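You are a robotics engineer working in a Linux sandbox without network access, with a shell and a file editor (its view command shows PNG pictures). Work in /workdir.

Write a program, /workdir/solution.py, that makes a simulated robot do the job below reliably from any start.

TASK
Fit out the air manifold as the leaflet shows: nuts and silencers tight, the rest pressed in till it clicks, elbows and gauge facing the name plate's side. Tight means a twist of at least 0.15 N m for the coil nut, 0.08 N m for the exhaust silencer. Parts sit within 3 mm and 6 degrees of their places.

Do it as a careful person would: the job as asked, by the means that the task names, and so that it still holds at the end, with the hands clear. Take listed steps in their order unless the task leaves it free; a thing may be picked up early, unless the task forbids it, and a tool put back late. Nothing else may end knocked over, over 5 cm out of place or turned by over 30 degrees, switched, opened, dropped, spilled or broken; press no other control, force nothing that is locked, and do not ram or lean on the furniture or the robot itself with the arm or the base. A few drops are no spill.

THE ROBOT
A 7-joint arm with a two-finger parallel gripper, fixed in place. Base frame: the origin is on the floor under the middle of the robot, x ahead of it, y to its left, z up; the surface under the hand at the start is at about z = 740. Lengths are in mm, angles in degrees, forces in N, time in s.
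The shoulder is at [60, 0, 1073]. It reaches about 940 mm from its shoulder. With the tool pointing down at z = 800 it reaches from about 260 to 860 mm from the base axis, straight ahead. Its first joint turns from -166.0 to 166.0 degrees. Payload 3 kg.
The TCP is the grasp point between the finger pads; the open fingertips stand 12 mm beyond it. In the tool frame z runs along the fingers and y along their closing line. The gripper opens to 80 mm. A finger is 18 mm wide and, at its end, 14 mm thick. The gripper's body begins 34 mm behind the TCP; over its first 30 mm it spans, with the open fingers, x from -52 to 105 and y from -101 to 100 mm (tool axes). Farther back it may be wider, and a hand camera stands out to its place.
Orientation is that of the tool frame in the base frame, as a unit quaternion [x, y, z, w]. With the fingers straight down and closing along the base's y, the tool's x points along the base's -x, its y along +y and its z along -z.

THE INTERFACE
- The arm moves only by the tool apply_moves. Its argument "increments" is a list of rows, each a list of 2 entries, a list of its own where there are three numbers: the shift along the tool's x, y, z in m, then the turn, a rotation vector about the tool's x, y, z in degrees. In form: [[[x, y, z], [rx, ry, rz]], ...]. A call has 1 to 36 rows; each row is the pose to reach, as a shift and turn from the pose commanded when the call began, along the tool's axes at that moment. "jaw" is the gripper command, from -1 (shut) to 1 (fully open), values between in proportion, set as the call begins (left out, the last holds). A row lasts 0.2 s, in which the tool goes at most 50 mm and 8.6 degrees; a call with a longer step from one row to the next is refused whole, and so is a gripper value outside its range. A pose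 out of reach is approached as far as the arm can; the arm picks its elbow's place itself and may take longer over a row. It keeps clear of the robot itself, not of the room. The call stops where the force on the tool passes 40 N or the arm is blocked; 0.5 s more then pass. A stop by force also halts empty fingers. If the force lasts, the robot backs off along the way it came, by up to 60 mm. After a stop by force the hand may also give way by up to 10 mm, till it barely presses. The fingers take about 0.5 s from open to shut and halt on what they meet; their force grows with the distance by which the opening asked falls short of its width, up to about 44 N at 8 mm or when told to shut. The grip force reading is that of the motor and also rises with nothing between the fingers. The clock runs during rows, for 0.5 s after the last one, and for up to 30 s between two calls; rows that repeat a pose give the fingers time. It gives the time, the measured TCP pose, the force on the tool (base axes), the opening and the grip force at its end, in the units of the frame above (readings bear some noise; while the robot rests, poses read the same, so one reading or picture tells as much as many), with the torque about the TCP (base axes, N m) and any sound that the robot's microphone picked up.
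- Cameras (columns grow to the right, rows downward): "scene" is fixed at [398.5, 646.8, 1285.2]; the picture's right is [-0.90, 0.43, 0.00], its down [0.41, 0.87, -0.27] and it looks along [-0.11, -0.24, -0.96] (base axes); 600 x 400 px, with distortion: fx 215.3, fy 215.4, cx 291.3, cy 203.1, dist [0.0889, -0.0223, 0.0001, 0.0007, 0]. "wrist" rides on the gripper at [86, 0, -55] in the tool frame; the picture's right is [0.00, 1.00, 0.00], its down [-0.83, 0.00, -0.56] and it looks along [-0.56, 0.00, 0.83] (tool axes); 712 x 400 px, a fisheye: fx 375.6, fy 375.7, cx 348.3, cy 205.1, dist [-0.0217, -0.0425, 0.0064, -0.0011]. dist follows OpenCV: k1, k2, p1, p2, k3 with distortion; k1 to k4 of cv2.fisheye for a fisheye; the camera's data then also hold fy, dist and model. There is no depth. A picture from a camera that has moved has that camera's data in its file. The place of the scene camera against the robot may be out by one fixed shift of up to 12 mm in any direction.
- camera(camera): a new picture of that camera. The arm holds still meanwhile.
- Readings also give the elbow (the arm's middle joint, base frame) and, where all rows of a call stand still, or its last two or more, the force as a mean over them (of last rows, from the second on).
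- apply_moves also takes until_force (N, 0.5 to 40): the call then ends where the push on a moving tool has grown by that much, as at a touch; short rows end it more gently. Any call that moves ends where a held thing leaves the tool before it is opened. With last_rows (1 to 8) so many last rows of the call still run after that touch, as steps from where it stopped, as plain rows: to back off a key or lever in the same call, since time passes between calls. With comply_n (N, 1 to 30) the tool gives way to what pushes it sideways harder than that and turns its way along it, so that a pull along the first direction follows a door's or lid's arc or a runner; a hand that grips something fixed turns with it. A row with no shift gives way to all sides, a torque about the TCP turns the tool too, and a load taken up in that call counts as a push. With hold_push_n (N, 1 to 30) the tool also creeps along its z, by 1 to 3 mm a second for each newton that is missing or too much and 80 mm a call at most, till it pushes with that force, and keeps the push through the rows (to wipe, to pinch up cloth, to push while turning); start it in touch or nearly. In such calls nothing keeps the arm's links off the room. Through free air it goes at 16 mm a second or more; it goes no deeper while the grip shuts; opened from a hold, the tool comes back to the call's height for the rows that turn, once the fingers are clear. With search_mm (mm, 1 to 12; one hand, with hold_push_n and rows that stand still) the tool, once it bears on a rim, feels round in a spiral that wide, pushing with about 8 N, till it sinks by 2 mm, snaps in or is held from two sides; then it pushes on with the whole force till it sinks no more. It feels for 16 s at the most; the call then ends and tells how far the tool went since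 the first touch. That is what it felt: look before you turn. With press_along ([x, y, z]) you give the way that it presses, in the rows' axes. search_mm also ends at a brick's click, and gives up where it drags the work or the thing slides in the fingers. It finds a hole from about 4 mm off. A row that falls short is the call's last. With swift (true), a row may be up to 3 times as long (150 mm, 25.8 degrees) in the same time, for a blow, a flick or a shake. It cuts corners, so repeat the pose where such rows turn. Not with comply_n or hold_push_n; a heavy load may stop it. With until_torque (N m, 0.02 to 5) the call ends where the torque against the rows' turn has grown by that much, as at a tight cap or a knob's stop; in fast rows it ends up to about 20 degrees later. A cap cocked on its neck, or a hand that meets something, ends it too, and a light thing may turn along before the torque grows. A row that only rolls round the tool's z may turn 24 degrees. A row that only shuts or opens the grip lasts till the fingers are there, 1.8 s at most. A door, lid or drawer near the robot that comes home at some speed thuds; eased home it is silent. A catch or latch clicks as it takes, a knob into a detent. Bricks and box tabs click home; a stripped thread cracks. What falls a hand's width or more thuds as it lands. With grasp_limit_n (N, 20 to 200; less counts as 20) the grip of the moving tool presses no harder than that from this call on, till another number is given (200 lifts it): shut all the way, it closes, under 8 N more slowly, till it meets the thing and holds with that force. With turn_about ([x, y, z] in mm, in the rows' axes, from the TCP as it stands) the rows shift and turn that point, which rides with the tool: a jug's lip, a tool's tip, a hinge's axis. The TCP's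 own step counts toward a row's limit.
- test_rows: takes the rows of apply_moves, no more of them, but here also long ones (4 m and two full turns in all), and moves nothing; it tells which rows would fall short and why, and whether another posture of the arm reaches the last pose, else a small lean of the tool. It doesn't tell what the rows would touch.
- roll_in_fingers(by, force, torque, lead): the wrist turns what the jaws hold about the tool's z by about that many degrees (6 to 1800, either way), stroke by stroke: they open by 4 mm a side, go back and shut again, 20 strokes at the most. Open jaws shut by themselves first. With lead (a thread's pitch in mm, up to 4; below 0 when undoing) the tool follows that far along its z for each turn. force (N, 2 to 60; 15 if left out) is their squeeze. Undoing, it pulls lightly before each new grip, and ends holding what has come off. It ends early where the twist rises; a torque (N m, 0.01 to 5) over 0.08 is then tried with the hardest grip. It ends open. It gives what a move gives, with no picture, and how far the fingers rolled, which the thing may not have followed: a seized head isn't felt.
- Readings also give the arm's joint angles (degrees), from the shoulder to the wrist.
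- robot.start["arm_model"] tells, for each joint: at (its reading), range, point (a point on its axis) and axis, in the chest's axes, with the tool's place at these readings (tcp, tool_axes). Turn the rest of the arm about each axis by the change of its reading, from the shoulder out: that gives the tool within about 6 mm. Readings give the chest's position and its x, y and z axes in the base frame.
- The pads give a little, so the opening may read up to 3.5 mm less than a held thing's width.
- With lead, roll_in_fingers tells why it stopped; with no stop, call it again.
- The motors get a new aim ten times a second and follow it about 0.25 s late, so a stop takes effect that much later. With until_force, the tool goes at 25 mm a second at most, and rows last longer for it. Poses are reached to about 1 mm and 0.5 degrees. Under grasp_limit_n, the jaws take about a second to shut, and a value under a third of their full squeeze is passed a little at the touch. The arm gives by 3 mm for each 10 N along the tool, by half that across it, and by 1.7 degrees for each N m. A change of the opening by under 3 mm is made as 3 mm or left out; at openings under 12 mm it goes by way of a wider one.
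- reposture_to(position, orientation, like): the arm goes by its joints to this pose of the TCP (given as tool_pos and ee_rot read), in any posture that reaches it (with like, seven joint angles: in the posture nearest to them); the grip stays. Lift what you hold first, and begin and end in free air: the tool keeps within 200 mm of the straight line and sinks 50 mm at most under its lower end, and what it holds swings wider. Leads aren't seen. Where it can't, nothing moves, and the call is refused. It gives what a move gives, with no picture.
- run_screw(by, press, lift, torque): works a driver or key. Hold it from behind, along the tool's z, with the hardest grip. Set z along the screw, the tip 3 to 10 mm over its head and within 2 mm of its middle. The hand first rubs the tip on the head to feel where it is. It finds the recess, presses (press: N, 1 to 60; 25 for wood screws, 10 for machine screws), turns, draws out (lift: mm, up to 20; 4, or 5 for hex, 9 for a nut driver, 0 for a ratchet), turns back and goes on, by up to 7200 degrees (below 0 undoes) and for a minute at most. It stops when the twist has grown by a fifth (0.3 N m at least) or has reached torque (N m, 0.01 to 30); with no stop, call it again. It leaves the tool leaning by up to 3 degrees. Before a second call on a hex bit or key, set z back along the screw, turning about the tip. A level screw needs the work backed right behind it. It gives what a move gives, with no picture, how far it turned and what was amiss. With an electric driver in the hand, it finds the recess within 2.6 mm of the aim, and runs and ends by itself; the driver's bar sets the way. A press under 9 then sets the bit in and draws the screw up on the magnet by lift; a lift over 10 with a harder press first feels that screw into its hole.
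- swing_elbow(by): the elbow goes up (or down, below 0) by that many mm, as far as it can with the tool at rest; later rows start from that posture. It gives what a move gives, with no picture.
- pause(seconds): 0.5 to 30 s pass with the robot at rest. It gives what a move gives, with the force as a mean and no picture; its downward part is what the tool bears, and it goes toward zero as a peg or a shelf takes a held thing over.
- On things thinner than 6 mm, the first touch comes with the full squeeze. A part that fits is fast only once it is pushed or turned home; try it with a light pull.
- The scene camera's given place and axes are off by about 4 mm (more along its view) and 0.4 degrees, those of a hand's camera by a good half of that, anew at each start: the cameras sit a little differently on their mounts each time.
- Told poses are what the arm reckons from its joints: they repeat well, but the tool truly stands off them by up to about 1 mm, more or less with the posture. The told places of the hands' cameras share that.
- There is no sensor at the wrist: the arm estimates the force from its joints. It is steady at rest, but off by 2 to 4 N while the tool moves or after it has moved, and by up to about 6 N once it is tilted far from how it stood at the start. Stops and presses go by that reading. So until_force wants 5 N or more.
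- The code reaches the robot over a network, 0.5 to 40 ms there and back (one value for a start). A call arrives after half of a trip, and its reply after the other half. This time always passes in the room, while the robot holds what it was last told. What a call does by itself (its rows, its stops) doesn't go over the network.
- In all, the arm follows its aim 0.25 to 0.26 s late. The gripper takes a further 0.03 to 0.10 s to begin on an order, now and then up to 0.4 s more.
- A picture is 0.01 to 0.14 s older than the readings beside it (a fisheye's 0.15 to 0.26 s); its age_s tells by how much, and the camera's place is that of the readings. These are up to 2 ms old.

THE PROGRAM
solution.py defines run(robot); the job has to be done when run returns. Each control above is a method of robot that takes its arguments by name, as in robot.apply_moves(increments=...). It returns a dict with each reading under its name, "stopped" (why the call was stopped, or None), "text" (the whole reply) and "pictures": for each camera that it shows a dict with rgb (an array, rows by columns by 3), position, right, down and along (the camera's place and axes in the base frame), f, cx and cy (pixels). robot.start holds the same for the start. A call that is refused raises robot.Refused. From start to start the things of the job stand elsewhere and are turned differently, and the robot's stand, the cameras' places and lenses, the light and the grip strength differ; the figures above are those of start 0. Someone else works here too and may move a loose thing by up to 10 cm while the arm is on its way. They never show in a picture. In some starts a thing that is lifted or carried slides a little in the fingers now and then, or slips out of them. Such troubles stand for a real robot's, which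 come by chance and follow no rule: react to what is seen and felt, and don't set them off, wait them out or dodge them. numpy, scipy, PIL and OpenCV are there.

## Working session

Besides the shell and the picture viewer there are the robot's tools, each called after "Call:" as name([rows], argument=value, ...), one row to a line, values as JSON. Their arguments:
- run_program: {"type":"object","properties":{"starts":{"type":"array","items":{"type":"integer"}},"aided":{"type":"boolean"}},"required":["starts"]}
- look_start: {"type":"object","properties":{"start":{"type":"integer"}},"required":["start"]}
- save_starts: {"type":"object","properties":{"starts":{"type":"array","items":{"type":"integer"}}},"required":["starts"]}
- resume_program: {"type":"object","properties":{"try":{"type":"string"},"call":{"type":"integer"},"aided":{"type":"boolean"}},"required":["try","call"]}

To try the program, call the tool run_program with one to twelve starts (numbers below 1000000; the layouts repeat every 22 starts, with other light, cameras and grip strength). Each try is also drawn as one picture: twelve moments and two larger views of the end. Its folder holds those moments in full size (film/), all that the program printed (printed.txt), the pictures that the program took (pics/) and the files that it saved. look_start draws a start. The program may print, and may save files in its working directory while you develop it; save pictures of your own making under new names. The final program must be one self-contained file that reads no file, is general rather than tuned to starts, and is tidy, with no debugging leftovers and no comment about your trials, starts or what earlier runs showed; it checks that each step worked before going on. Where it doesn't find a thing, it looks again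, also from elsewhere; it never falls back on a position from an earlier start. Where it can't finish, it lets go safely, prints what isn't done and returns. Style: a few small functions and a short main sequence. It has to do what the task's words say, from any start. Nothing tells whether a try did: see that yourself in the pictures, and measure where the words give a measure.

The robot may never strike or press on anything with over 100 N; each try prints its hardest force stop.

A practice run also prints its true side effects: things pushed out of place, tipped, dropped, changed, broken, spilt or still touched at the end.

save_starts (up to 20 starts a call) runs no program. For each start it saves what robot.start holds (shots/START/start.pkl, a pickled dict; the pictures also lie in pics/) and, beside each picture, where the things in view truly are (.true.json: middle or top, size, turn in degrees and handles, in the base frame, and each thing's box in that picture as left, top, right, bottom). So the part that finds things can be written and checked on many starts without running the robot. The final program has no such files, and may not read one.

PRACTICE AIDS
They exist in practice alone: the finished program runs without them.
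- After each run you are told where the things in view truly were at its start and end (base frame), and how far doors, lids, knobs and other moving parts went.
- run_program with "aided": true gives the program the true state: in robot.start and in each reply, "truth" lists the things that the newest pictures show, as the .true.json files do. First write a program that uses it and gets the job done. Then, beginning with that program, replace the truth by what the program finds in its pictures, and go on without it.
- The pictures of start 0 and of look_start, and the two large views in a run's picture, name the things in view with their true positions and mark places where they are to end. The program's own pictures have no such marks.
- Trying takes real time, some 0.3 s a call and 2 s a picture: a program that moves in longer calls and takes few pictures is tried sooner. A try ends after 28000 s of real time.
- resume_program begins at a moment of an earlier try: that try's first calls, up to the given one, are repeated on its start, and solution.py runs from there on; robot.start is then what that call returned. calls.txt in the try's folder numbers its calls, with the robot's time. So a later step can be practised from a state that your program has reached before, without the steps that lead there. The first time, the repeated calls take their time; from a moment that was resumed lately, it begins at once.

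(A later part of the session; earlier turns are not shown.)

```bash
cd /workdir/dev; cp -r src src_027; wc -l src/*.py; cat src/i_job.py
```

```text
   70 src/a_geometry.py
  130 src/b_shapes.py
  281 src/c_view.py
   83 src/d_parts.py
  140 src/e_arm.py
   90 src/f_room.py
  145 src/g_plan.py
  192 src/h_bench.py
  300 src/i_job.py
 1431 total
# ---------------------------------------------------------------- choosing the next move

# The leaflet's steps: each part and its seat on the block.
STEPS = ([("silencer", shift(*at)) for at in EXHAUSTS]
         + [("coil", shift(*at)) for at in STEMS]
         + [("nut", shift(*at, 32)) for at in STEMS]
         + [("plug", shift(x, y + 31, 14)) for x, y in STEMS]
         + [("elbow", shift(*at)) for at in PORTS[0:6:2]]
         + [("cap", shift(*at)) for at in PORTS[1:6:2]]
         + [("gauge", shift(*PORTS[6]))])


def is_urgent(bench, part):
    """Whether a part lies on the block, or so near it that the hand will hardly get at it when its turn comes."""
    block, last = bench.scenery["block"], max(k for k, (kind, _) in enumerate(STEPS) if kind == part.name)
    offset = abs(carry(inv(block.pose), part.centre())[:2])
    if (offset < (134, 42)).all() or (offset > (220, 170)).any():
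        return offset[0] < 134 and offset[1] < 42
    room = Room([*bench.scenery.values()] + [Thing(kind, SHAPES[kind], block.pose @ seat) for kind, seat in STEPS[:last]])
    grips = ((posture(tool), width) for tool, _, _, width in islice(skewed_grips(part), 650))
    return last > len(bench.fitted) and not any(q is not None and room.gaps(q, w + PLAY)[1:].min() > 8 for q, w in grips)


def best_move(bench, kind, seat, whim):
    """The first move of the shortest route for any part of a kind; but what is or will be in the way goes first."""
    parts = [part for part in bench.loose if part.name == kind]
    urgent = [part for part in bench.loose if whim < 5 and is_urgent(bench, part)]
    near = [other for other in bench.loose if any(0 < norm(other.centre() - part.centre()) < 130 for part in parts)]
    planners = {part: Planner(part, seat, bench.room(part), bench.scenery, lambda: whim * bench.chance.random())
                for part in parts + urgent + near}
    for candidates, route in [*product([[part for part in urgent if part in parts]], ROUTES), (urgent, ASIDE),
                              *product([parts], ROUTES), (parts, ASIDE), (near, ASIDE)]:
        moves = list(filter(None, (planners[part].first_move(part, route) for part in candidates)))
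        if moves:
            return min(moves, key=lambda move: move.cost + min(move.part.blur, 600) / 30)
    return None


def next_move(bench, kind, seat, whim):
    """The best next move, planned on a close look at the part that it moves; `whim` lets chance into the choice."""
    for _ in range(8):
        if all(part.name != kind for part in bench.loose):
            bench.search(20)
        parts = [part for part in bench.loose if part.name == kind]
        move = best_move(bench, kind, bench.scenery["block"].pose @ seat, whim)
        doubtful = move.part if move else max(parts, key=attrgetter("blur"), default=None)
        if not doubtful or doubtful.blur <= 260:
            break
        bench.take_stock(bench.look_down_at(doubtful.centre()), doubtful)
        doubtful.blur = min(doubtful.blur, 260)
    if not move:
        raise Trouble(f"no {kind} can be brought to its seat" if parts else f"no {kind} was found")
    return move


# ---------------------------------------------------------------- handling the parts

# How far above its seat a part meets the rim of its hole, and where it comes to bear before it is made fast.
ENTRY = {"silencer": (5, 4.3), "coil": (41, 0), "nut": (9, 7.5), "plug": (8, 6),
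         "elbow": (14, 1.6), "cap": (14, 1.6), "gauge": (14, 1.6)}
PITCH = 1.2


def bearing(move):
    return ENTRY[move.part.name][1] if move.host.name == "block" else 0


def take(bench, move):
    """Checks from just above that the part still lies there, and grips it."""
    arm, part, planned = bench.arm, move.part, move.source @ move.grasp
    before, opening = part.pose, min(move.width + 40, 80)
    bench.travel(links(bench.room().open_above(posture(planned), planned[2, 3] + 35, opening))[1], opening)
    bench.take_stock(bench.look(), part)
    if part not in bench.loose:
        raise Trouble(f"the {part.name} does not lie as it did")
    source = part.pose @ inv(before) @ move.source
    tool = pose((source @ move.grasp)[:3, 3], planned[:3, :3])
    if part.name not in ROUND or abs(source[2, 2]) < 0.9:
        tool = nudged(tool, twist_between(move.source, source) * (0, 0, 0, 0, 0, 1))
    if np.isinf(bench.room(part).cost(tool, move.width + PLAY)):
        raise Trouble(f"there is no room to grip the {part.name}")
    arm.move(raised(tool, arm.aim[2, 3] - tool[2, 3]), jaw=(move.width + PLAY) / 40 - 1)
    part.blur, part.host = np.inf, None
    if not arm.move(tool, step=5, until_force=7) and arm.tool[2, 3] > tool[2, 3] + 4:
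        raise Trouble(f"the hand met something on its way to the {part.name}")
    arm.grip(0)
    if arm.gap < 5 or move.host.name != "table" and not -4 < arm.gap - move.width < 2:
        arm.grip(move.width + PLAY)
        raise Trouble(f"the {part.name} was not gripped as meant")
    bench.loose.remove(part)
    arm.held = part.at(inv(nudged(tool, twist_between(tool, arm.tool) * (1, 1, 1, 0, 0, 0))) @ source)


# How a part may have shifted in the fingers: how far it slid, how freely it turned, and how unlikely that is.
SHIFTS = ((0, 0.3, 0), (0, 3, 0.08), (4, 3, 0.22), (-4, 3, 0.22), (8, 3, 0.32))


def sight(bench, move):
    """Sees from just above how the part sits in the fingers and where its hole lies."""
    view, host, held, fits = bench.look(), move.host, bench.arm.held, []
    end_on = unit(view.eye - view.tool[:3, 3])[2] > 0.9
    for slide, tilt, odds in SHIFTS[:1] if end_on else SHIFTS:
        T, agreement = fit([view], held.at(raised(view.tool @ held.pose, -slide)), bench.things(),
                           (1.5, 0.5, 1, 0.5, tilt, 0.5), (6, 4, 2, 2), view.tool[:3, :3])
        fits.append((agreement - odds, agreement, T))
    _, agreement, T = max(fits, key=first)
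    if agreement < 0.2:
        raise Trouble(f"the {held.name} does not sit in the fingers as meant")
    held.pose = inv(view.tool) @ T
    seen, agreement = fit([view], host.joined(bench.riders(host)), bench.things(host) + [held.at(T)],
                          (1.5, 1.5, 0.7, 0.05, 0.05, 0.4), (6, 4, 2, 2))
    if agreement < 0.2:
        host.blur = np.inf
        raise Trouble(f"the {host.name} is not where it was")
    bench.shift_fixture(host, seen)


def height(arm, move):
    """How far the held part is above its goal."""
    return (arm.tool @ arm.held.pose - move.goal)[2, 3]


def insert(bench, move):
    """Lowers the held part into its hole, feeling round for it if it bears on the rim."""
    arm, rim = bench.arm, ENTRY[move.part.name][0]
    bench.travel(raised(move.goal @ inv(arm.held.pose), rim + 10))
    sight(bench, move)
    tool = move.goal @ inv(arm.held.pose)
    if np.isinf(bench.room().cost(raised(tool, 2), arm.gap)):
        raise Trouble(f"there is no room to set the {move.part.name} in")
    arm.move(raised(tool, rim + 5), still=1)
    arm.heard = ""
    arm.move(raised(tool, -2 if move.host.name == "block" else 0), step=3, until_force=6)
    wiggle, search = {"wiggle": True}, {"search_mm": 5}  # a search may drag a light rack along, so there it comes last
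    for way in (search, wiggle, None) if move.host.name == "block" else (wiggle, search, None):
        if height(arm, move) < bearing(move) + 3.5:
            return
        if way is None:
            raise Trouble(f"the {move.part.name} did not go into its hole")
        arm.push(10, **way)
        if norm((arm.tool - tool)[:2, 3]) > 3:
            move.host.blur = np.inf


def press_home(arm, move):
    for force in (18, 26, 30, 30, 30):
        if height(arm, move) > 3.5:
            arm.push(13, wiggle=True)
        arm.push(force)
        if "snap" in arm.heard or "click" in arm.heard:
            return
    raise Trouble(f"the {move.part.name} did not click")


def screw_tight(arm, move):
    """Turns stroke by stroke till the twist is reached, with the hand following the part down its thread."""
    kind, seated = move.part.name, move.goal @ inv(arm.held.pose)
    seated = hand_pose(np.r_[move.goal[:2, 3], seated[2, 3]], heading(-seated[:3, 0]))
    arm.held = None
    for stroke in range(1, 60):
        reply = arm.note(arm.robot.roll_in_fingers(by=STROKE, force=45, lead=PITCH, torque=TWISTS[kind]))
        if "rose to the torque" in reply["text"]:
            return
        if arm.gap < move.width:
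            break
        arm.move(raised(seated, max(bearing(move) - stroke * STROKE / 360 * PITCH, 0)))
    raise Trouble(f"the {kind} did not take its thread")


def let_go(arm, width):
    """Opens the jaws a little and lifts the hand straight off."""
    arm.held = None
    if arm.gap < width + 3:
        arm.grip(width + RELEASE)
    arm.move(raised(arm.aim, 45), step=10)


def seat_part(bench, move):
    """Puts the held part on the block, makes it fast, and checks in a picture that it sits there."""
    arm, kind = bench.arm, move.part.name
    if norm((move.source - move.goal)[:2, 3]) > 4 or height(arm, move) > bearing(move) + 4:
        insert(bench, move)
    if kind in TWISTS:
        screw_tight(arm, move)
    elif kind != "coil":
        press_home(arm, move)
    let_go(arm, move.width)
    view, part = bench.look(), move.placed()
    T, agreement = fit([view], part, bench.things(), (0.5, 0.5, 3, 1, 1, 5), (6, 4, 2, 2))
    *_, high, _, _, turned = twist_between(move.goal, T)
    if presence(view, part.at(T), bench.things())[0] + agreement < 0.45 or high > 3 or kind not in ROUND and abs(turned) > 5:
        raise Trouble(f"the {kind} is not in its seat")
    bench.fitted.append(part)


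def stand_in_rack(bench, move):
    insert(bench, move)
    bench.loose.append(move.placed())
    let_go(bench.arm, move.width)


def lay_down(bench, tool):
    """Sets the held part on the table from a tool pose."""
    arm = bench.arm
    bench.travel(raised(tool, 15))
    arm.move(tool, step=3, until_force=6)
    bench.loose.append(arm.held.at(arm.tool @ arm.held.pose))
    let_go(arm, arm.gap)


def free_the_hand(bench):
    """Lays a part that is still held down where there is room."""
    arm = bench.arm
    if arm.held and arm.gap >= 4:
        room, part = bench.room(), arm.held.at(arm.tool @ arm.held.pose)
        tools = [resting(part.name, -part.pose[2, :3], yaw, spot + drop * Z).pose @ inv(arm.held.pose) for drop in (1, 8, 16, 30)
                 for spot in free_spots(room, bench.scenery["table"], part.centre()) for yaw in range(0, 360, 30)]
        lay_down(bench, min(tools, key=lambda T: room.cost(T, arm.gap + RELEASE) + T[2, 3] / 2 + bench.chance.random()))
    arm.held = None


def recover(bench, move):
    """Makes up for what went wrong in the last move, if anything: frees the hand and finds what has gone astray.

    Gives the move anew if its part has stayed in the seat, where it only needs to be made fast."""
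    free_the_hand(bench)
    place, part = bench.arm.tool[:3, 3], None
    for name in SLABS:
        if bench.scenery[name].blur:
            bench.locate(name)
    if move and move.part.name in bench.missing():
        bench.suspect(place)
        if move.host.name != "table" and norm((place - (move.goal @ move.grasp)[:3, 3])[:2]) < 12:
            part = move.placed().at(raised(move.goal, bearing(move) / 2))
            bench.loose.append(part)
            bench.take_stock(bench.look_down_at(part.centre()), part)
    bench.search(6)
    return part in bench.loose and move.host.name == "block" and replace(move, part=part, source=part.pose)


# ---------------------------------------------------------------- the job

def get_bearings(bench):
    for offset in (0, -13):
        try:
            return bench.survey(offset)
        except Trouble as trouble:
            print(f"Looking again: {trouble}.")
    raise Trouble("the bench could not be made out")


def fit_part(bench, kind, seat):
    """Brings a part of a kind to a seat, move by move, looking and planning anew after each move and each mishap."""
    move, whim = None, 0
    while whim < 12:
        try:
            move = recover(bench, move) or next_move(bench, kind, seat, whim)
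            take(bench, move)
            if move.host.name == "block":
                return seat_part(bench, move)
            if move.host.name == "table":
                lay_down(bench, move.goal @ inv(bench.arm.held.pose))
            else:
                stand_in_rack(bench, move)
            move, whim = None, whim + 0.3
        except (Trouble, bench.arm.robot.Refused) as trouble:
            print(f"Trying again: {trouble}.")
            whim += 0.3 if isinstance(trouble, Slip) else 1
    raise Trouble(f"the {kind} could not be fitted")


def check_dial(bench):
    """Looks at that face of the fitted gauge which is nearer to the robot."""
    gauge = bench.fitted[-1]
    place = min(carry(gauge.pose, [(60, -120, 0), (60, 120, 0)]), key=lambda place: norm(place - SHOULDER))
    if wrong_face(bench.look_down_at(place, 190), gauge):
        raise Trouble("the gauge does not face the name plate's side")


def withdraw(bench):
    try:
        free_the_hand(bench)
    except (Trouble, bench.arm.robot.Refused) as trouble:
        print(f"Letting go here: {trouble}.")
        let_go(bench.arm, bench.arm.gap)
    bench.arm.move(raised(bench.arm.aim, 80))


def run(robot):
    bench = Bench(Arm(robot))
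    try:
        get_bearings(bench)
        for kind, seat in STEPS:
            fit_part(bench, kind, seat)
        check_dial(bench)
        print("The manifold is fitted out.")
    except (Trouble, robot.Refused) as trouble:
        left = ", ".join(kind for kind, _ in STEPS[len(bench.fitted):])
        print(f"Stopped: {trouble}. Still to be fitted: {left or 'nothing'}.")
    withdraw(bench)
```

```bash
cd /workdir/dev; cat src/d_parts.py src/h_bench.py
```

```text
# ---------------------------------------------------------------- finding the parts

def resting(kind, down, yaw, place):
    """A part that rests with a side down and its middle over a place."""
    axis = np.cross(down, -Z)
    part = Thing(kind, SHAPES[kind], turn(Z, yaw) @ turn(unit(axis) if axis.any() else X, angle_between(np.array(down), -Z)))
    return part.at(pose(place - np.r_[part.centre()[:2], part.corners()[:, 2].min()]) @ part.pose)


def blobs(view, others):
    """Patches of the parts' colours that nothing known explains: the area, and the place on the floor beneath."""
    pixels = view.pixels(2)
    rays, alike = view.rays(pixels), view.likeness(pixels)
    depth, colour = view.trace([thing for thing in others if thing.name in SCENERY], rays)
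    bare = np.isinf(view.trace([thing for thing in others if thing.name in SHAPES], rays)[0])
    depth, rim = np.minimum(depth, 2000), np.ones((5, 5))
    usable = cv2.erode(np.uint8(view.shows(pixels) & bare & (colour < len(COLOURS)) & (depth < 520)), rim) > 0
    expected = np.max([alike[k] * cv2.dilate(np.uint8(colour == k), rim) for k in range(len(COLOURS))], 0)
    for name in ("black", "white", "grey", "brass", "bronze", "red"):
        _, labels = cv2.connectedComponents(np.uint8(usable & (alike[NAMES.index(name)] - expected > 0.3)))
        areas = np.bincount(labels.ravel(), (depth.ravel() * 2 / view.focal[0]) ** 2)
        for k in np.flatnonzero(areas[1:] > 90) + 1:
            blob = labels == k
            floor, ray = view.eye[2] + np.median(depth[blob] * rays[blob, 2]), rays[blob].mean(0)
            if ray[2] < -0.35:
                yield areas[k], np.r_[(view.eye + ray * (floor + 12 - view.eye[2]) / ray[2])[:2], floor]


def guesses(patch, place):
    """The likeliest parts and ways of resting near a place, by their colours alone, each with a weight."""
    found = []
    for kind, (usual, rare) in RESTS.items():
        for weight, rest in [(1.0, rest) for rest in usual] + [(0.9, rest) for rest in rare]:
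            scores = np.array([patch.match(resting(kind, rest, yaw, place), 16)[0] for yaw in range(0, 360, 30)])
            peaks = np.flatnonzero((scores >= np.roll(scores, 1)) & (scores >= np.roll(scores, -1)))
            found += [(scores[k] * weight, weight, kind, rest, 30 * k) for k in peaks[np.argsort(-scores[peaks])][:4]]
    for _, weight, kind, rest, yaw in sorted(found, key=first, reverse=True)[:14]:
        yield weight, max((patch.match(resting(kind, rest, yaw + by, place), 16) for by in range(-18, 19, 6)), key=first)[1]


def wrong_face(view, gauge):
    """Whether a gauge turns its other face to the camera: the dial bears print, the back may be as light but is blank."""
    towards, steps = unit(carry(inv(gauge.pose), view.eye) - 33 * Z)[1], np.arange(-11, 12.0)
    face = np.stack(np.broadcast_arrays(steps, 10 * np.sign(towards), 33 + steps[:, None]), -1)
    grey = sample(view.rgb, view.project(carry(gauge.pose, face))).mean(-1)
    printed = np.median(abs(grey - cv2.GaussianBlur(grey, (0, 0), 2.5))) > 2.2
    return abs(towards) > 0.4 and printed == (towards > 0)


def blur_of(view, part, share):
    return max(norm(part.centre() - view.eye), 200) / max(share, 0.01) ** 2


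def make_out(view, place, others, known=None):
    """The part near a place that colours and edges bear out best, if any; a part known to be there counts for more."""
    patch, verdicts = Patch(view, place + 12 * Z, 50, others), []
    favoured = [(1 + 50 / max(known.blur, 200) + known.doubts ** 2 / 8, known)] if known and np.isfinite(known.blur) else []
    for weight, part in [*favoured, *guesses(patch, place)]:
        spread = (1, 1, 2, 2, 2, 6) if part.host else (2, 2, 0.01, 0.01, 0.01, 6)
        T, agreement = fit([view], part, others, spread, (6, 4, 2, 2))
        gain, share, area = patch.presence(part.at(T))
        edges = len(outline(view, part.at(T), others)[0]) * (agreement - 0.3)
        if part.name == "gauge" and wrong_face(view, part.at(T)):
            weight /= 2
        borne_out = share > 0.5 and (gain + agreement > 0.45 if part is known else gain > 0.35)
        verdicts.append((weight * (gain * area + 8 * edges), part, T, share, borne_out))
    _, part, T, share, borne_out = max(verdicts, key=first)
    if not borne_out:
        return None
    part.doubts = known.doubts + (part is not known) * (known.blur < 260) if known else 0
    part.pose, part.blur = T, min(part.blur if part is known else np.inf, blur_of(view, part, share))
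    return part


def find_parts(view, others):
    """The parts that a picture shows beside the things already known."""
    parts = []
    for _, place in sorted(blobs(view, others), key=first, reverse=True):
        if np.isinf(view.trace(parts, unit(place + 12 * Z - view.eye))[0]):
            parts += filter(None, [make_out(view, place, others + parts)])
    return parts


# ---------------------------------------------------------------- knowing the bench

COUNTS = Counter(silencer=2, coil=3, nut=3, plug=3, elbow=3, cap=3, gauge=1)
SLABS = {"block": ((268, 84), 34), "rack": ((220, 130), 20), "plug rack": ((190, 50), 16)}
USUAL_TINT = (0.22, 0.055)


def sweep(arm, offset):
    """Pictures of the whole table from high up, along two arcs."""
    pictures = []
    arm.move(raised(arm.aim, max(980 - arm.aim[2, 3], 0)))
    for radius, lean, azimuths in ((400, -20, range(107, -54, -32)), (560, 0, range(-48, 109, 26))):
        for azimuth in np.add(azimuths, offset):
            tool = hand_pose(carry(pose(SHOULDER) @ turn(Z, azimuth), (radius, 0, 30)), azimuth, lean)
            arm.swing(posture(tool @ pose(-MOUNT[:3, 3])))
            pictures.append(arm.picture())
    return pictures


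def table_tint(views):
    """The table's tint in this light: the most common one near the usual, at the range where the table lies."""
    ring = np.array([carry(turn(Z, azimuth), (x, 0, TABLE_TOP)) for azimuth in range(-50, 111) for x in range(380, 640, 8)])
    seen = [sample(view.rgb, view.project(ring)[None])[0][view.shows(view.project(ring))] for view in views]
    return table_shade(np.vstack(seen), USUAL_TINT, (0.12, 0.1, 0.08, 0.06, 0.05, 0.04, 0.04, 0.04))[:2]


def find_table(views):
    """The table, with its y pointing away from the robot, and the room that the leaflet takes on it."""
    table, sheet = (Thing(name, SCENERY[name], np.eye(4)) for name in ("table", "leaflet"))
    table.pose = find_slab(views, table, (1200, 700), TABLE_TOP, [])
    table.pose = table.pose @ turn(Z, 180 * (table.pose[:2, 1] @ table.pose[:2, 3] < 0))
    table.pose, _ = fit(views, table, [], (20, 20, 0.01, 0.01, 0.01, 2), (12, 8, 5, 3))
    sheet.pose, agreement = fit(views, sheet.at(find_leaflet(views, table)), [], (10, 10, 0.01, 0.01, 0.01, 3), (8, 5, 3))
    if agreement < 0.1:
        raise Trouble("the leaflet was not found")
    return {"table": table, "leaflet": replace(sheet, solids=SCENERY["leaflet's room"])}


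def find_fixture(views, name, scenery):
    """The rough pose of the block or a rack, by its colour."""
    slab, (size, height) = Thing(name, SCENERY[name], np.eye(4)), SLABS[name]
    others = [thing for thing in scenery.values() if thing.name not in (name, "table")]
    return find_slab(views, slab, size, TABLE_TOP + height, others, scenery["table"])


def fit_fixture(views, slab, rough, others, fix=None):
    """The exact pose of the block or a rack; it keeps its way round unless its holes tell otherwise."""
    same = 180 * (rough[:, 0] @ slab.pose[:, 0] < 0)
    kept, turned = (fit(views, slab.at(rough @ turn(Z, yaw)), others, (5, 5, 0.01, 0.01, 0.01, 3), (16, 10, 5, 3, 2), fix=fix)
                    for yaw in (same, same + 180))
    T, agreement = turned if turned[1] > kept[1] + 0.04 else kept
    if agreement < 0.3:
        raise Trouble(f"the {slab.name} was not found")
    return T


class Bench:
    """What is known of the things on the table, and the ways to look at them and to move among them."""

    def __init__(self, arm):
        self.arm, self.fix, self.tint = arm, np.eye(4), None
        self.scenery, self.fitted, self.loose = {}, [], []
        self.spots = self.doubt = None  # places on the table, and how badly each needs a look
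        self.chance = np.random.default_rng(0)

    def things(self, but=None):
        """All that is known, leaving out one thing and what stands in its holes."""
        return [thing for thing in [*self.scenery.values(), *self.fitted, *self.loose] if not but or but not in (thing, thing.host)]

    def room(self, but=None):
        return Room(self.things(but) + [Thing("room", SURROUNDINGS, self.scenery["table"].pose)])

    def travel(self, goal, opening=None):
        """Lifts the hand clear, sets the jaws, swings it over and lowers it to a pose."""
        arm, room, joints, wary = self.arm, self.room(), posture(goal), False
        if joints is None:
            raise Trouble("a place is out of reach")
        for _ in range(8):
            way = room.way(arm.joints, joints, opening or arm.gap, arm.held and arm.held.corners(), wary)
            if way[0] is not arm.joints:
                self.go_straight(raised(arm.aim, links(way[0])[1][2, 3] - arm.aim[2, 3]), step=20)
                continue
            if opening and abs(opening - arm.gap) > 3:
                arm.grip(opening)
            if all(arm.swing(q) for q in way[1:]):
                return self.go_straight(goal, step=10, until_force=10)
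            wary = True
        raise Trouble("the arm could not be swung over")

    def go_straight(self, goal, **options):
        if norm(twist_between(self.arm.aim, goal)) > 1 and not self.arm.move(goal, **options):
            raise Trouble("the hand met something")

    def look(self):
        return View(self.arm.picture(), self.arm.gap, self.fix, self.tint)

    def look_down_at(self, place, distance=200, azimuth=None):
        """A picture of a place from above, if wished with the camera looking towards an azimuth."""
        room, options = self.room(), []
        for az, lean, far in product(range(0, 360, 20), (-34, -20, -5, 10), (0, 50, 100)):
            tool = hand_pose(place, az, lean) @ pose(-MOUNT[:3, 3] - (distance + far) * MOUNT[:3, 2])
            wish = 0 if azimuth is None else (wrapped(az - azimuth) / 30) ** 2
            q = posture(tool)
            if q is not None:
                options.append((strain(q) + wish + ((lean + 30) / 25) ** 2 + far / 25, tool, q))
        for _, tool, q in sorted(options, key=first):
            if room.is_open(q, 80, margin=22):
                self.travel(tool, 80)
                return self.look()
        raise Trouble("a place can't be looked at")

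    def survey(self, offset):
        """Finds the scenery and the parts."""
        pictures = sweep(self.arm, offset)
        self.tint = table_tint([View(picture, self.arm.gap, self.fix, USUAL_TINT) for picture in pictures])
        views = [View(picture, self.arm.gap, self.fix, self.tint) for picture in pictures]
        self.scenery = find_table(views)
        for name in SLABS:
            self.scenery[name] = Thing(name, SCENERY[name], find_fixture(views, name, self.scenery))
        views = self.calibrate(views)
        views = [self.locate("rack"), self.locate("plug rack")] + views
        spots = carry(self.scenery["table"].pose, [(x, y, 10) for x in range(-560, 561, 35) for y in range(-315, 316, 35)])
        free = self.room().distances(np.pad(spots + 40 * Z, ((0, 0), (0, 1)))).min(0) > 0
        self.spots = spots[free & (norm(spots - SHOULDER, axis=1) < 1020)]
        self.doubt = np.ones(len(self.spots))
        for view in views:
            self.take_stock(view)
        self.search(12)

    def calibrate(self, views):
        """Looks at the block from all sides, and fits both its pose and the camera's seat; gives all views so far."""
        block = self.scenery["block"]
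        close = [self.look_down_at(carry(block.pose, (x, 0, 0)), 170, heading(block.pose[:, 0]) + yaw)
                 for x, yaw in ((-60, 0), (0, 90), (60, 180), (0, 270))]
        block.pose = fit_fixture(close, block, find_fixture(close, "block", self.scenery), self.things(block), self.fix)
        block.pose, _ = fit(close + views, block, self.things(block), (3, 3, 0.3, 0.02, 0.02, 1), (12, 6, 3, 2, 2), fix=self.fix)
        self.fix = inv(close[0].told) @ close[0].camera
        return close + views

    def locate(self, name):
        """Fits the pose of a rack or the block in a picture from above, which it gives."""
        slab = self.scenery[name]
        view = self.look_down_at(slab.pose[:3, 3], 230)
        rough = find_fixture([view], name, self.scenery)
        self.shift_fixture(slab, fit_fixture([view], slab.joined(self.riders(slab)), rough, self.things(slab)))
        slab.blur = 0
        return view

    def riders(self, slab):
        return [part for part in self.fitted + self.loose if part.host is slab]

    def shift_fixture(self, slab, T):
        for part in self.riders(slab):
            part.pose = T @ inv(slab.pose) @ part.pose
        slab.pose = T

    def suspect(self, place):
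        """Notes that a part may lie unseen about a place."""
        self.doubt += 3 * np.exp(-(norm((self.spots - place)[:, :2], axis=1) / 130) ** 2)

    def take_stock(self, view, target=None):
        """Brings the loose parts up to date with a picture: drops those that are gone, adds new and clearer ones."""
        for part in list(self.loose):
            gain, share = presence(view, part, self.things(part))
            blur = blur_of(view, part, share)
            if part is target or share > 0.6 and (blur < 0.8 * part.blur or blur < 450 and gain < 0.4):
                self.loose.remove(part)
                floor = part.centre()
                floor[2] = max(floor[2] - trace(floor, self.scenery.values(), -Z)[0], TABLE_TOP)
                self.loose += filter(None, [make_out(view, floor, self.things(), part)])
                if part not in self.loose:
                    self.suspect(floor)
        self.loose += find_parts(view, self.things())
        ranges = norm(self.spots - view.eye, axis=1)
        seen = view.shows(view.project(self.spots))
        seen &= view.trace(self.things(), (self.spots - view.eye) / ranges[:, None])[0] > ranges - 45
        self.doubt[seen] = np.minimum(self.doubt, (ranges / 550) ** 2)[seen]

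    def missing(self):
        return COUNTS - Counter(part.name for part in self.fitted + self.loose)

    def search(self, looks):
        """Looks where a look is most needed, till all the parts are known."""
        for _ in range(looks):
            if not self.missing():
                return
            nearness = np.exp(-(norm(self.spots[:, None] - self.spots, axis=2) / 70) ** 2)
            k = np.argmax(nearness @ self.doubt ** 2)
            self.doubt = self.doubt * (1 - 0.8 * nearness[k]) + 0.02
            self.take_stock(self.look_down_at(self.spots[k], 230, self.chance.uniform(0, 360)))
```

```bash
cd /workdir/dev; cat src/a_geometry.py src/b_shapes.py src/g_plan.py
```

```text
"""Fits out the air manifold in the leaflet's order.

Lengths are in mm, angles in degrees; a pose is a 4 x 4 matrix in the base frame.
"""
from collections import Counter
from dataclasses import dataclass, replace
from itertools import islice, product
from operator import attrgetter, itemgetter

import cv2
import numpy as np
from scipy.spatial import ConvexHull
from scipy.spatial.transform import Rotation

# ---------------------------------------------------------------- poses

X, Y, Z = np.eye(3)
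norm = np.linalg.norm
inv = np.linalg.inv
first, cost_of = itemgetter(0), attrgetter("cost")


def pose(place=(0, 0, 0), axes=np.eye(3)):
    T = np.eye(4)
    T[:3, :3], T[:3, 3] = axes, place
    return T


def shift(x=0.0, y=0.0, z=0.0):
    return pose((x, y, z))


def turn(axis, angle=1.0):
    return pose(axes=cv2.Rodrigues(np.radians(np.multiply(axis, float(angle))))[0])


def carry(T, points):
    return np.asarray(points, float) @ T[:3, :3].T + T[:3, 3]


def raised(T, height):
    return shift(z=height) @ T


def nudged(T, twist):
    """T shifted by twist[:3] and turned about its own origin by twist[3:]."""
    return pose(T[:3, 3] + twist[:3], (turn(twist[3:]) @ T)[:3, :3])


def twist_between(A, B):
    rotation = Rotation.from_matrix(B[:3, :3] @ A[:3, :3].T)
    return np.r_[B[:3, 3] - A[:3, 3], rotation.as_rotvec(degrees=True)]


def heading(v):
    return np.degrees(np.arctan2(v[1], v[0]))


def unit(v):
    return v / np.maximum(norm(v, axis=-1, keepdims=True), 1e-9)


def angle_between(a, b):
    return np.degrees(np.arccos(np.clip(unit(a) @ unit(b), -1, 1)))


def wrapped(angle):
    return (angle + 180) % 360 - 180


# ---------------------------------------------------------------- shapes

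class Solid:
    """A convex piece of one colour, with points spread along its edges."""

    def __init__(self, colour, corners, at=np.eye(4), step=1.0):
        self.colour, self.corners = colour, carry(at, corners)
        self.centre = (self.corners.min(0) + self.corners.max(0)) / 2
        self.radius = norm(self.corners - self.centre, axis=1).max()
        hull = ConvexHull(self.corners)
        self.planes = np.unique(hull.equations.round(4), axis=0)
        samples = []
        for i, (facet, others) in enumerate(zip(hull.simplices, hull.neighbors)):
            for k, j in enumerate(others):
                n1, n2 = hull.equations[i, :3], hull.equations[j, :3]
                if i < j and n1 @ n2 < 0.999:
                    a, b = self.corners[np.delete(facet, k)]
                    count = max(1, round(norm(b - a) / step))
                    samples += [(a + (b - a) * (s + 0.5) / count, unit(b - a), n1, n2) for s in range(count)]
        self.edges = np.array(samples)

    def depth(self, eye, rays):
        """How far each ray runs till it meets the solid."""
        slope = rays @ self.planes[:, :3].T
        t = -(self.planes[:, :3] @ eye + self.planes[:, 3]) / np.where(slope == 0, 1e-12, slope)
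        enter, leave = np.where(slope < 0, t, 0).max(1), np.where(slope >= 0, t, np.inf).min(1)
        return np.where(enter < leave, enter, np.inf)


def rod(colour, *rings, sides=20, at=np.eye(4)):
    """A round or many-sided bar along z; each ring is (z, width)."""
    a = np.arange(sides) * 2 * np.pi / sides
    return Solid(colour, [(w / 2 * np.cos(t), w / 2 * np.sin(t), z) for z, w in rings for t in a], at)


def box(colour, xs, ys, zs, bevel=(0, 0, 0), at=np.eye(4), step=1.0):
    corners = np.array([(x, y, z) for x in xs for y in ys for z in zs], float)
    inward = np.sign(corners.mean(0) - corners) * bevel
    cut = [corners + inward * (1 - np.eye(3)[k]) for k in range(3) if bevel[k]]
    return Solid(colour, np.vstack(cut or [corners]), at, step)


def disc(colour, width, x, y, z, at=np.eye(4)):
    return rod(colour, (z - 0.1, width), (z + 0.05, width), at=at @ shift(x, y))


def stem(colour):
    return rod(colour, (-14, 6), (-13.2, 7.6), (0, 7.6))


@dataclass(eq=False)
class Thing:
    name: str
    solids: list
    pose: np.ndarray
    blur: float = 0.0  # the distance from which a loose part was made out; infinite if a thing may have been moved
    doubts: int = 0  # how often it has been made out differently
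    host: "Thing" = None  # the rack or the block in whose hole the hand has put it

    def corners(self):
        return carry(self.pose, np.vstack([s.corners for s in self.solids]))

    def centre(self):
        corners = np.vstack([s.corners for s in self.solids])
        return carry(self.pose, (corners.min(0) + corners.max(0)) / 2)

    def at(self, T):
        return replace(self, pose=T)

    def joined(self, parts):
        return replace(self, solids=self.solids + [Solid(s.colour, s.corners, inv(self.pose) @ part.pose)
                                                   for part in parts for s in part.solids])


# ---------------------------------------------------------------- the things of the job

# A part's z points up from its shoulder when it is fitted; its -y then faces the name plate's side.
FRONT = turn(X, 90)
SHAPES = {
    "silencer": [rod("bronze", (9, 15), (25.5, 15), (28, 10)), rod("brass", (0, 19.5), (9, 19.5), sides=6, at=turn(Z, 30)),
                 rod("brass", (-5, 9.2), (0, 9.2))],
    "coil": [box("black", (-14, 14), (-15, 15), (0, 32), (2.5, 2.5, 0)), box("black", (-14, 14), (17, 45), (0, 14)),
             disc("black", 11.3, 0, 0, 32), box("black", (-7.2, 7.2), (23.8, 38.2), (13.9, 14.05)),
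             box("white", (-9, 9), (-15.05, -14.9), (11, 23))],
    "nut": [rod("brass", (0, 22.6), (12, 22.6), sides=28), disc("brass", 8, 0, 0, 12)],
    "plug": [box("grey", (-13, 13), (-11.9, 13), (0, 26.2), (1.8, 1.8, 1.8)), box("black", (-5.9, 5.9), (-5.9, 5.9), (-7.5, 0)),
             rod("black", (-18.7, 14), (-13, 14), sides=8, at=shift(z=13.5) @ FRONT @ turn(Z, 22.5)),
             disc("brass", 6, 0, -3.9, 26.6)],
    "elbow": [rod("white", (0, 14), (22, 14), (24, 10)), rod("white", (0, 13.6), (20, 13.6), at=shift(z=16) @ FRONT),
              rod("blue", (20, 12), (23, 12), at=shift(z=16) @ FRONT), stem("black")],
    "cap": [rod("red", (0, 14), (15, 14), (16, 12)), stem("red")],
    "gauge": [rod("black", (-10, 38.5), (-9, 40.5), (9, 40.5), (10, 38.5), sides=32, at=shift(z=33) @ FRONT),
              disc("white", 38, 0, 0, 10, at=shift(z=33) @ FRONT), disc("gloss", 38, 0, 0, 10, at=shift(z=33) @ inv(FRONT)),
              box("brass", (-6.8, 6.8), (-6.8, 6.8), (0, 14)), stem("brass")],
}

# The ways in which a part can rest on a flat top, the usual and the rare ones, by which of its sides is then down.
SIDES = [(1, 0, 0), (-1, 0, 0)]
RESTS = {
    "silencer": ([(1, 0, 0.06)], [-Z, Z]),
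    "coil": ([-Z], SIDES + [-Y, Z, (0, 5, 8.5)]),
    "nut": ([-Z], [X]),
    "plug": (SIDES, [-Y, Y, -Z, Z, (0, 8, -7), (0, 7, 8), (8, 7, 0), (-8, 7, 0), (3, 7, 3), (-3, 7, 3), (3, 7, -3), (-3, 7, -3)]),
    "elbow": (SIDES, [-Z, Z, Y]),
    "cap": ([X], [-Z, Z]),
    "gauge": ([-Y, Y], [(5, 0, -2), (-5, 0, -2)]),
}

# The block and the racks have their origin in the middle of their top.
PORTS = [(x, -26) for x in range(-80, 81, 32)] + [(-117, 0)]
EXHAUSTS = [(117, 23), (117, -23)]
STEMS = [(0, 14), (-64, 14), (64, 14)]
STEM_HOLES = [(x, y) for x in (-85, -35, 15) for y in (-34, 8)] + [(75, 30)]
THREAD_HOLES = [(-60, 48), (75, -34)]
PEG_HOLES = [(-62, 0), (0, 0), (62, 0)]
TABLE_TOP, LEAFLET_SLOPE = 740.0, turn(X, 62)
SCENERY = {
    "table": [box("table", (-600, 600), (-350, 350), (-0.2, 0), step=8)],
    "leaflet": [box("hidden", (-210, 210), (0, 297), (-0.2, 0), at=LEAFLET_SLOPE, step=6)],
    "leaflet's room": [Solid("hidden", [(x, *at) for x in (-213, 213) for at in ((-3, 0), (138, 265), (240, 0))], step=500)],
    "block": [box("blue", (-134, 134), (-42, 42), (-30, 0), step=3),
              box("grey", (-150, 150), (-50, 50), (-34, -30), step=6),
              box("white", (-55, 55), (-42.3, -42), (-23, -8.5), step=6)]
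             + [disc("brass", 15, *at, 0) for at in PORTS] + [disc("black", 8.9, *at, 0.1) for at in PORTS]
             + [disc("black", 10.3, *at, 0) for at in EXHAUSTS]
             + [rod("grey", *rings, at=shift(*at)) for at in STEMS for rings in (((0, 10), (30, 10)), ((30, 8), (41, 8)))],
    "rack": [box("wood", (-110, 110), (-65, 65), (-20, 0), step=3)]
            + [disc("black", 8.4, *at, 0) for at in STEM_HOLES] + [disc("black", 10.2, *at, 0) for at in THREAD_HOLES],
    "plug rack": [box("wood", (-95, 95), (-25, 25), (-16, 0), step=3)] + [disc("black", 17.4, *at, 0) for at in PEG_HOLES],
}
# ---------------------------------------------------------------- planning

# Where a part may be pinched: the middle of the pads, the closing line, the width there, and a cost.
PINCHES = {
    "silencer": [((0, 0, 23), Y, 15, 0)],
    "coil": [((0, 0, 22), X, 28, 0), ((0, 0, 26), Y, 30, 2)],
    "nut": [((0, 0, 11), Y, 22.6, 0)],
    "plug": [((0, 0, 18), X, 26, 0), ((0, 2.5, 15), Y, 31, 5), ((0, 0, 9), Z, 34, 5)],
    "elbow": [((0, -3, 17), X, 14, 0), ((0, -8, 16), Y, 30, 5)],
    "cap": [((0, 0, 12), Y, 14, 0), ((0, 0, 16), Y, 14, 2)],
    "gauge": [((0, 0, 36), Y, 20, 0), ((0, 0, 33), X, 40.5, 5)],
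}
# How far above the table a fingertip may end and still hold a lying part.
BITES = {"silencer": 6.5, "coil": 20, "nut": 7.5, "plug": 21, "elbow": 5.5, "cap": 5.5, "gauge": 15}
ROUND = ("silencer", "nut", "cap")
RACKS = {"silencer": ("rack", THREAD_HOLES), "plug": ("plug rack", PEG_HOLES), "elbow": ("rack", STEM_HOLES),
         "cap": ("rack", STEM_HOLES), "gauge": ("rack", STEM_HOLES)}
ROUTES = (("block",), ("rack", "block"), ("table", "block"), ("table", "rack", "block"))
ASIDE = ("aside",)
PLAY, RELEASE = 10, 5  # by how much the jaws are wider than a part as they come to it, and as they leave it
TWISTS = {"silencer": 0.12, "nut": 0.22}  # in N m, half as much again as is asked for
STROKE = 80


@dataclass
class Move:
    """One pick and place: the part goes from `source` to a `place` on a host; `grasp` is the tool in the part's frame."""
    cost: float
    part: Thing
    source: np.ndarray
    grasp: np.ndarray
    width: float
    host: Thing
    place: np.ndarray

    @property
    def goal(self):
        return self.host.pose @ self.place

    def placed(self):
        return replace(self.part, pose=self.goal, blur=0, doubts=0, host=self.host)


def alike(kind, T):
    """The poses of a part that can't be told from T."""
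    return [T @ turn(Z, yaw) for yaw in range(0, 360, 10)] if kind in ROUND and abs(T[2, 2]) > 0.9 else [T]


def free_spots(room, table, near):
    """A few open places on the table within easy reach."""
    spots = carry(table.pose, [(x, y, 0) for x in range(-500, 501, 20) for y in range(-270, 271, 20)])
    openness = np.minimum(room.distances(np.pad(spots, ((0, 0), (0, 1)))).min(0), 100)
    strays = np.maximum(abs(norm((spots - SHOULDER)[:, :2], axis=1) - 560) - 100, 0)
    chosen = []
    for k in np.argsort(0.08 * norm(spots - near, axis=1) + 0.4 * strays - openness):
        if len(chosen) < 4 and openness[k] > 42 and all(norm(spots[k] - other) > 70 for other in chosen):
            chosen.append(spots[k])
    return chosen


def lowest_tip(tool, y):
    return carry(tool, [(-9, y, 12), (9, y, 12)])[:, 2].min()


def square_grips(part, leans):
    """Tool poses that pinch a part as listed, each with its cost, the part's pose that it counts on, and the width."""
    floor = part.corners()[:, 2].min()
    for source, (centre, axis, width, cost) in product(alike(part.name, part.pose), PINCHES[part.name]):
        closing = source[:3, :3] @ axis
        for side, lean in product((90, -90), leans) if abs(closing[2]) < 0.2 else ():
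            tool = hand_pose(carry(source, centre), heading(closing) + side, lean) @ shift(z=-3)
            yield raised(tool, max(0, floor + 2 - lowest_tip(tool, 0))), cost + (lean / 60) ** 2, source, width


def skewed_grips(part):
    """Like square_grips, but from any side and even tipped; the part turns in the jaws, so they only serve to move it."""
    points = carry(part.pose, np.vstack([s.edges[:, 0] for s in part.solids]))
    middle, floor = points.mean(0), points[:, 2].min()
    for tip, lean, azimuth, bite in product((0, 6, -6, 12, -12, 20, -20), (0, -10, 10, -20, 20, -30, 30, -40, -50),
                                            range(0, 360, 10), (0.6, 1)):
        along, across, _ = ((points - middle) @ turn(Z, azimuth)[:3, :3]).T
        swath = across[abs(along) < 14]
        width, centre = np.ptp(swath) + abs(tip) / 4, carry(turn(Z, azimuth), (0, swath.min() + np.ptp(swath) / 2, 0))
        tool = hand_pose(middle + centre, azimuth, lean) @ turn(X, tip) @ shift(z=-3)
        upper = max(lowest_tip(tool, width / 2), lowest_tip(tool, -width / 2))
        if width + PLAY < 80:
            cost = width / 10 + abs(tip) / 3 + 2 * bite + (lean / 60) ** 2
            yield raised(tool, floor + bite * BITES[part.name] - upper), cost, part.pose, width


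class Planner:
    """Finds how to get one part to its seat: straight, by standing it up in a rack, or by laying it elsewhere first."""

    def __init__(self, part, seat, room, scenery, whim):
        self.kind, self.room, self.whim = part.name, room, whim
        rack, holes = RACKS.get(self.kind, ("rack", ()))
        holes = [T for T in (scenery[rack].pose @ shift(*at) for at in holes)
                 if room.distances(np.array([[*T[:3, 3] + 20 * Z, 0]])).min() > 12]
        spots = free_spots(room, scenery["table"], part.centre())
        rests = RESTS[self.kind][0] + (SIDES if self.kind == "coil" else [])
        self.hosts = {"block": scenery["block"], "rack": scenery[rack], "table": scenery["table"], "aside": scenery["table"]}
        self.goals = {
            "block": [(0, T) for T in alike(self.kind, seat)],
            "rack": [(0, T @ turn(Z, yaw)) for T in holes for yaw in range(0, 360, 15)],
            "table": [(drop / 2, raised(resting(self.kind, rest, yaw, spot).pose, drop))
                      for spot, rest, yaw, drop in product(spots, rests, range(0, 360, 30), (0, 12))],
            "aside": [(0, resting(self.kind, -part.pose[2, :3], yaw, spot).pose) for spot, yaw in product(spots, range(0, 360, 30))],
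        }

    def grasps(self, part, stage):
        """The ways to grip a part for a stage: cost, the part's pose, the grasp, the width, and the goals it may serve."""
        upright = stage == "block" and self.kind != "coil"
        steepness = 0.995 if upright else 0.85 if stage == "block" else 0.33
        grips = skewed_grips(part) if stage == "aside" else square_grips(part, (0,) if upright else range(-60, 31, 5))
        ups = np.reshape([goal[2, :3] for _, goal in self.goals[stage]], (-1, 3))
        for tool, cost, source, width in grips:
            grasp = inv(source) @ tool
            serves = ups @ grasp[:3, 2] < -steepness
            if serves.any() and np.isfinite(self.room.cost(tool, width + PLAY)):
                yield cost + self.room.cost(tool, width + PLAY), source, grasp, width, serves

    def placing(self, tool, width, stage):
        """The cost of setting the part down from a tool pose, and of turning it there if it is screwed."""
        if stage == "block" and self.kind in TWISTS:
            return max(self.room.cost(tool @ turn(Z, angle), width + PLAY) for angle in range(-20, STROKE + 21, 20))
        return self.room.cost(tool, width + RELEASE)

    def moves(self, part, stage):
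        """The best move to each goal of a stage, the cheapest first."""
        grasps, moves, host = {}, [], self.hosts[stage]
        for grasp in sorted(islice(self.grasps(part, stage), 400), key=first):
            grasps.setdefault((grasp[2].round(1) + 0.0).tobytes(), grasp)
        for k, (extra, goal) in enumerate(self.goals[stage]):
            options = (Move(cost + extra + self.placing(goal @ grasp, width, stage) + self.whim(),
                            part, source, grasp, width, host, inv(host.pose) @ goal)
                       for cost, source, grasp, width, serves in grasps.values() if serves[k])
            moves += sorted(islice((move for move in options if np.isfinite(move.cost)), 4), key=cost_of)[:1]
        return sorted(moves, key=cost_of)

    def first_move(self, part, route):
        """The move that begins a route, if all of the route can be done."""
        return next((move for move in self.moves(part, route[0])[:60]
                     if len(route) == 1 or self.first_move(part.at(move.goal), route[1:])), None)
```

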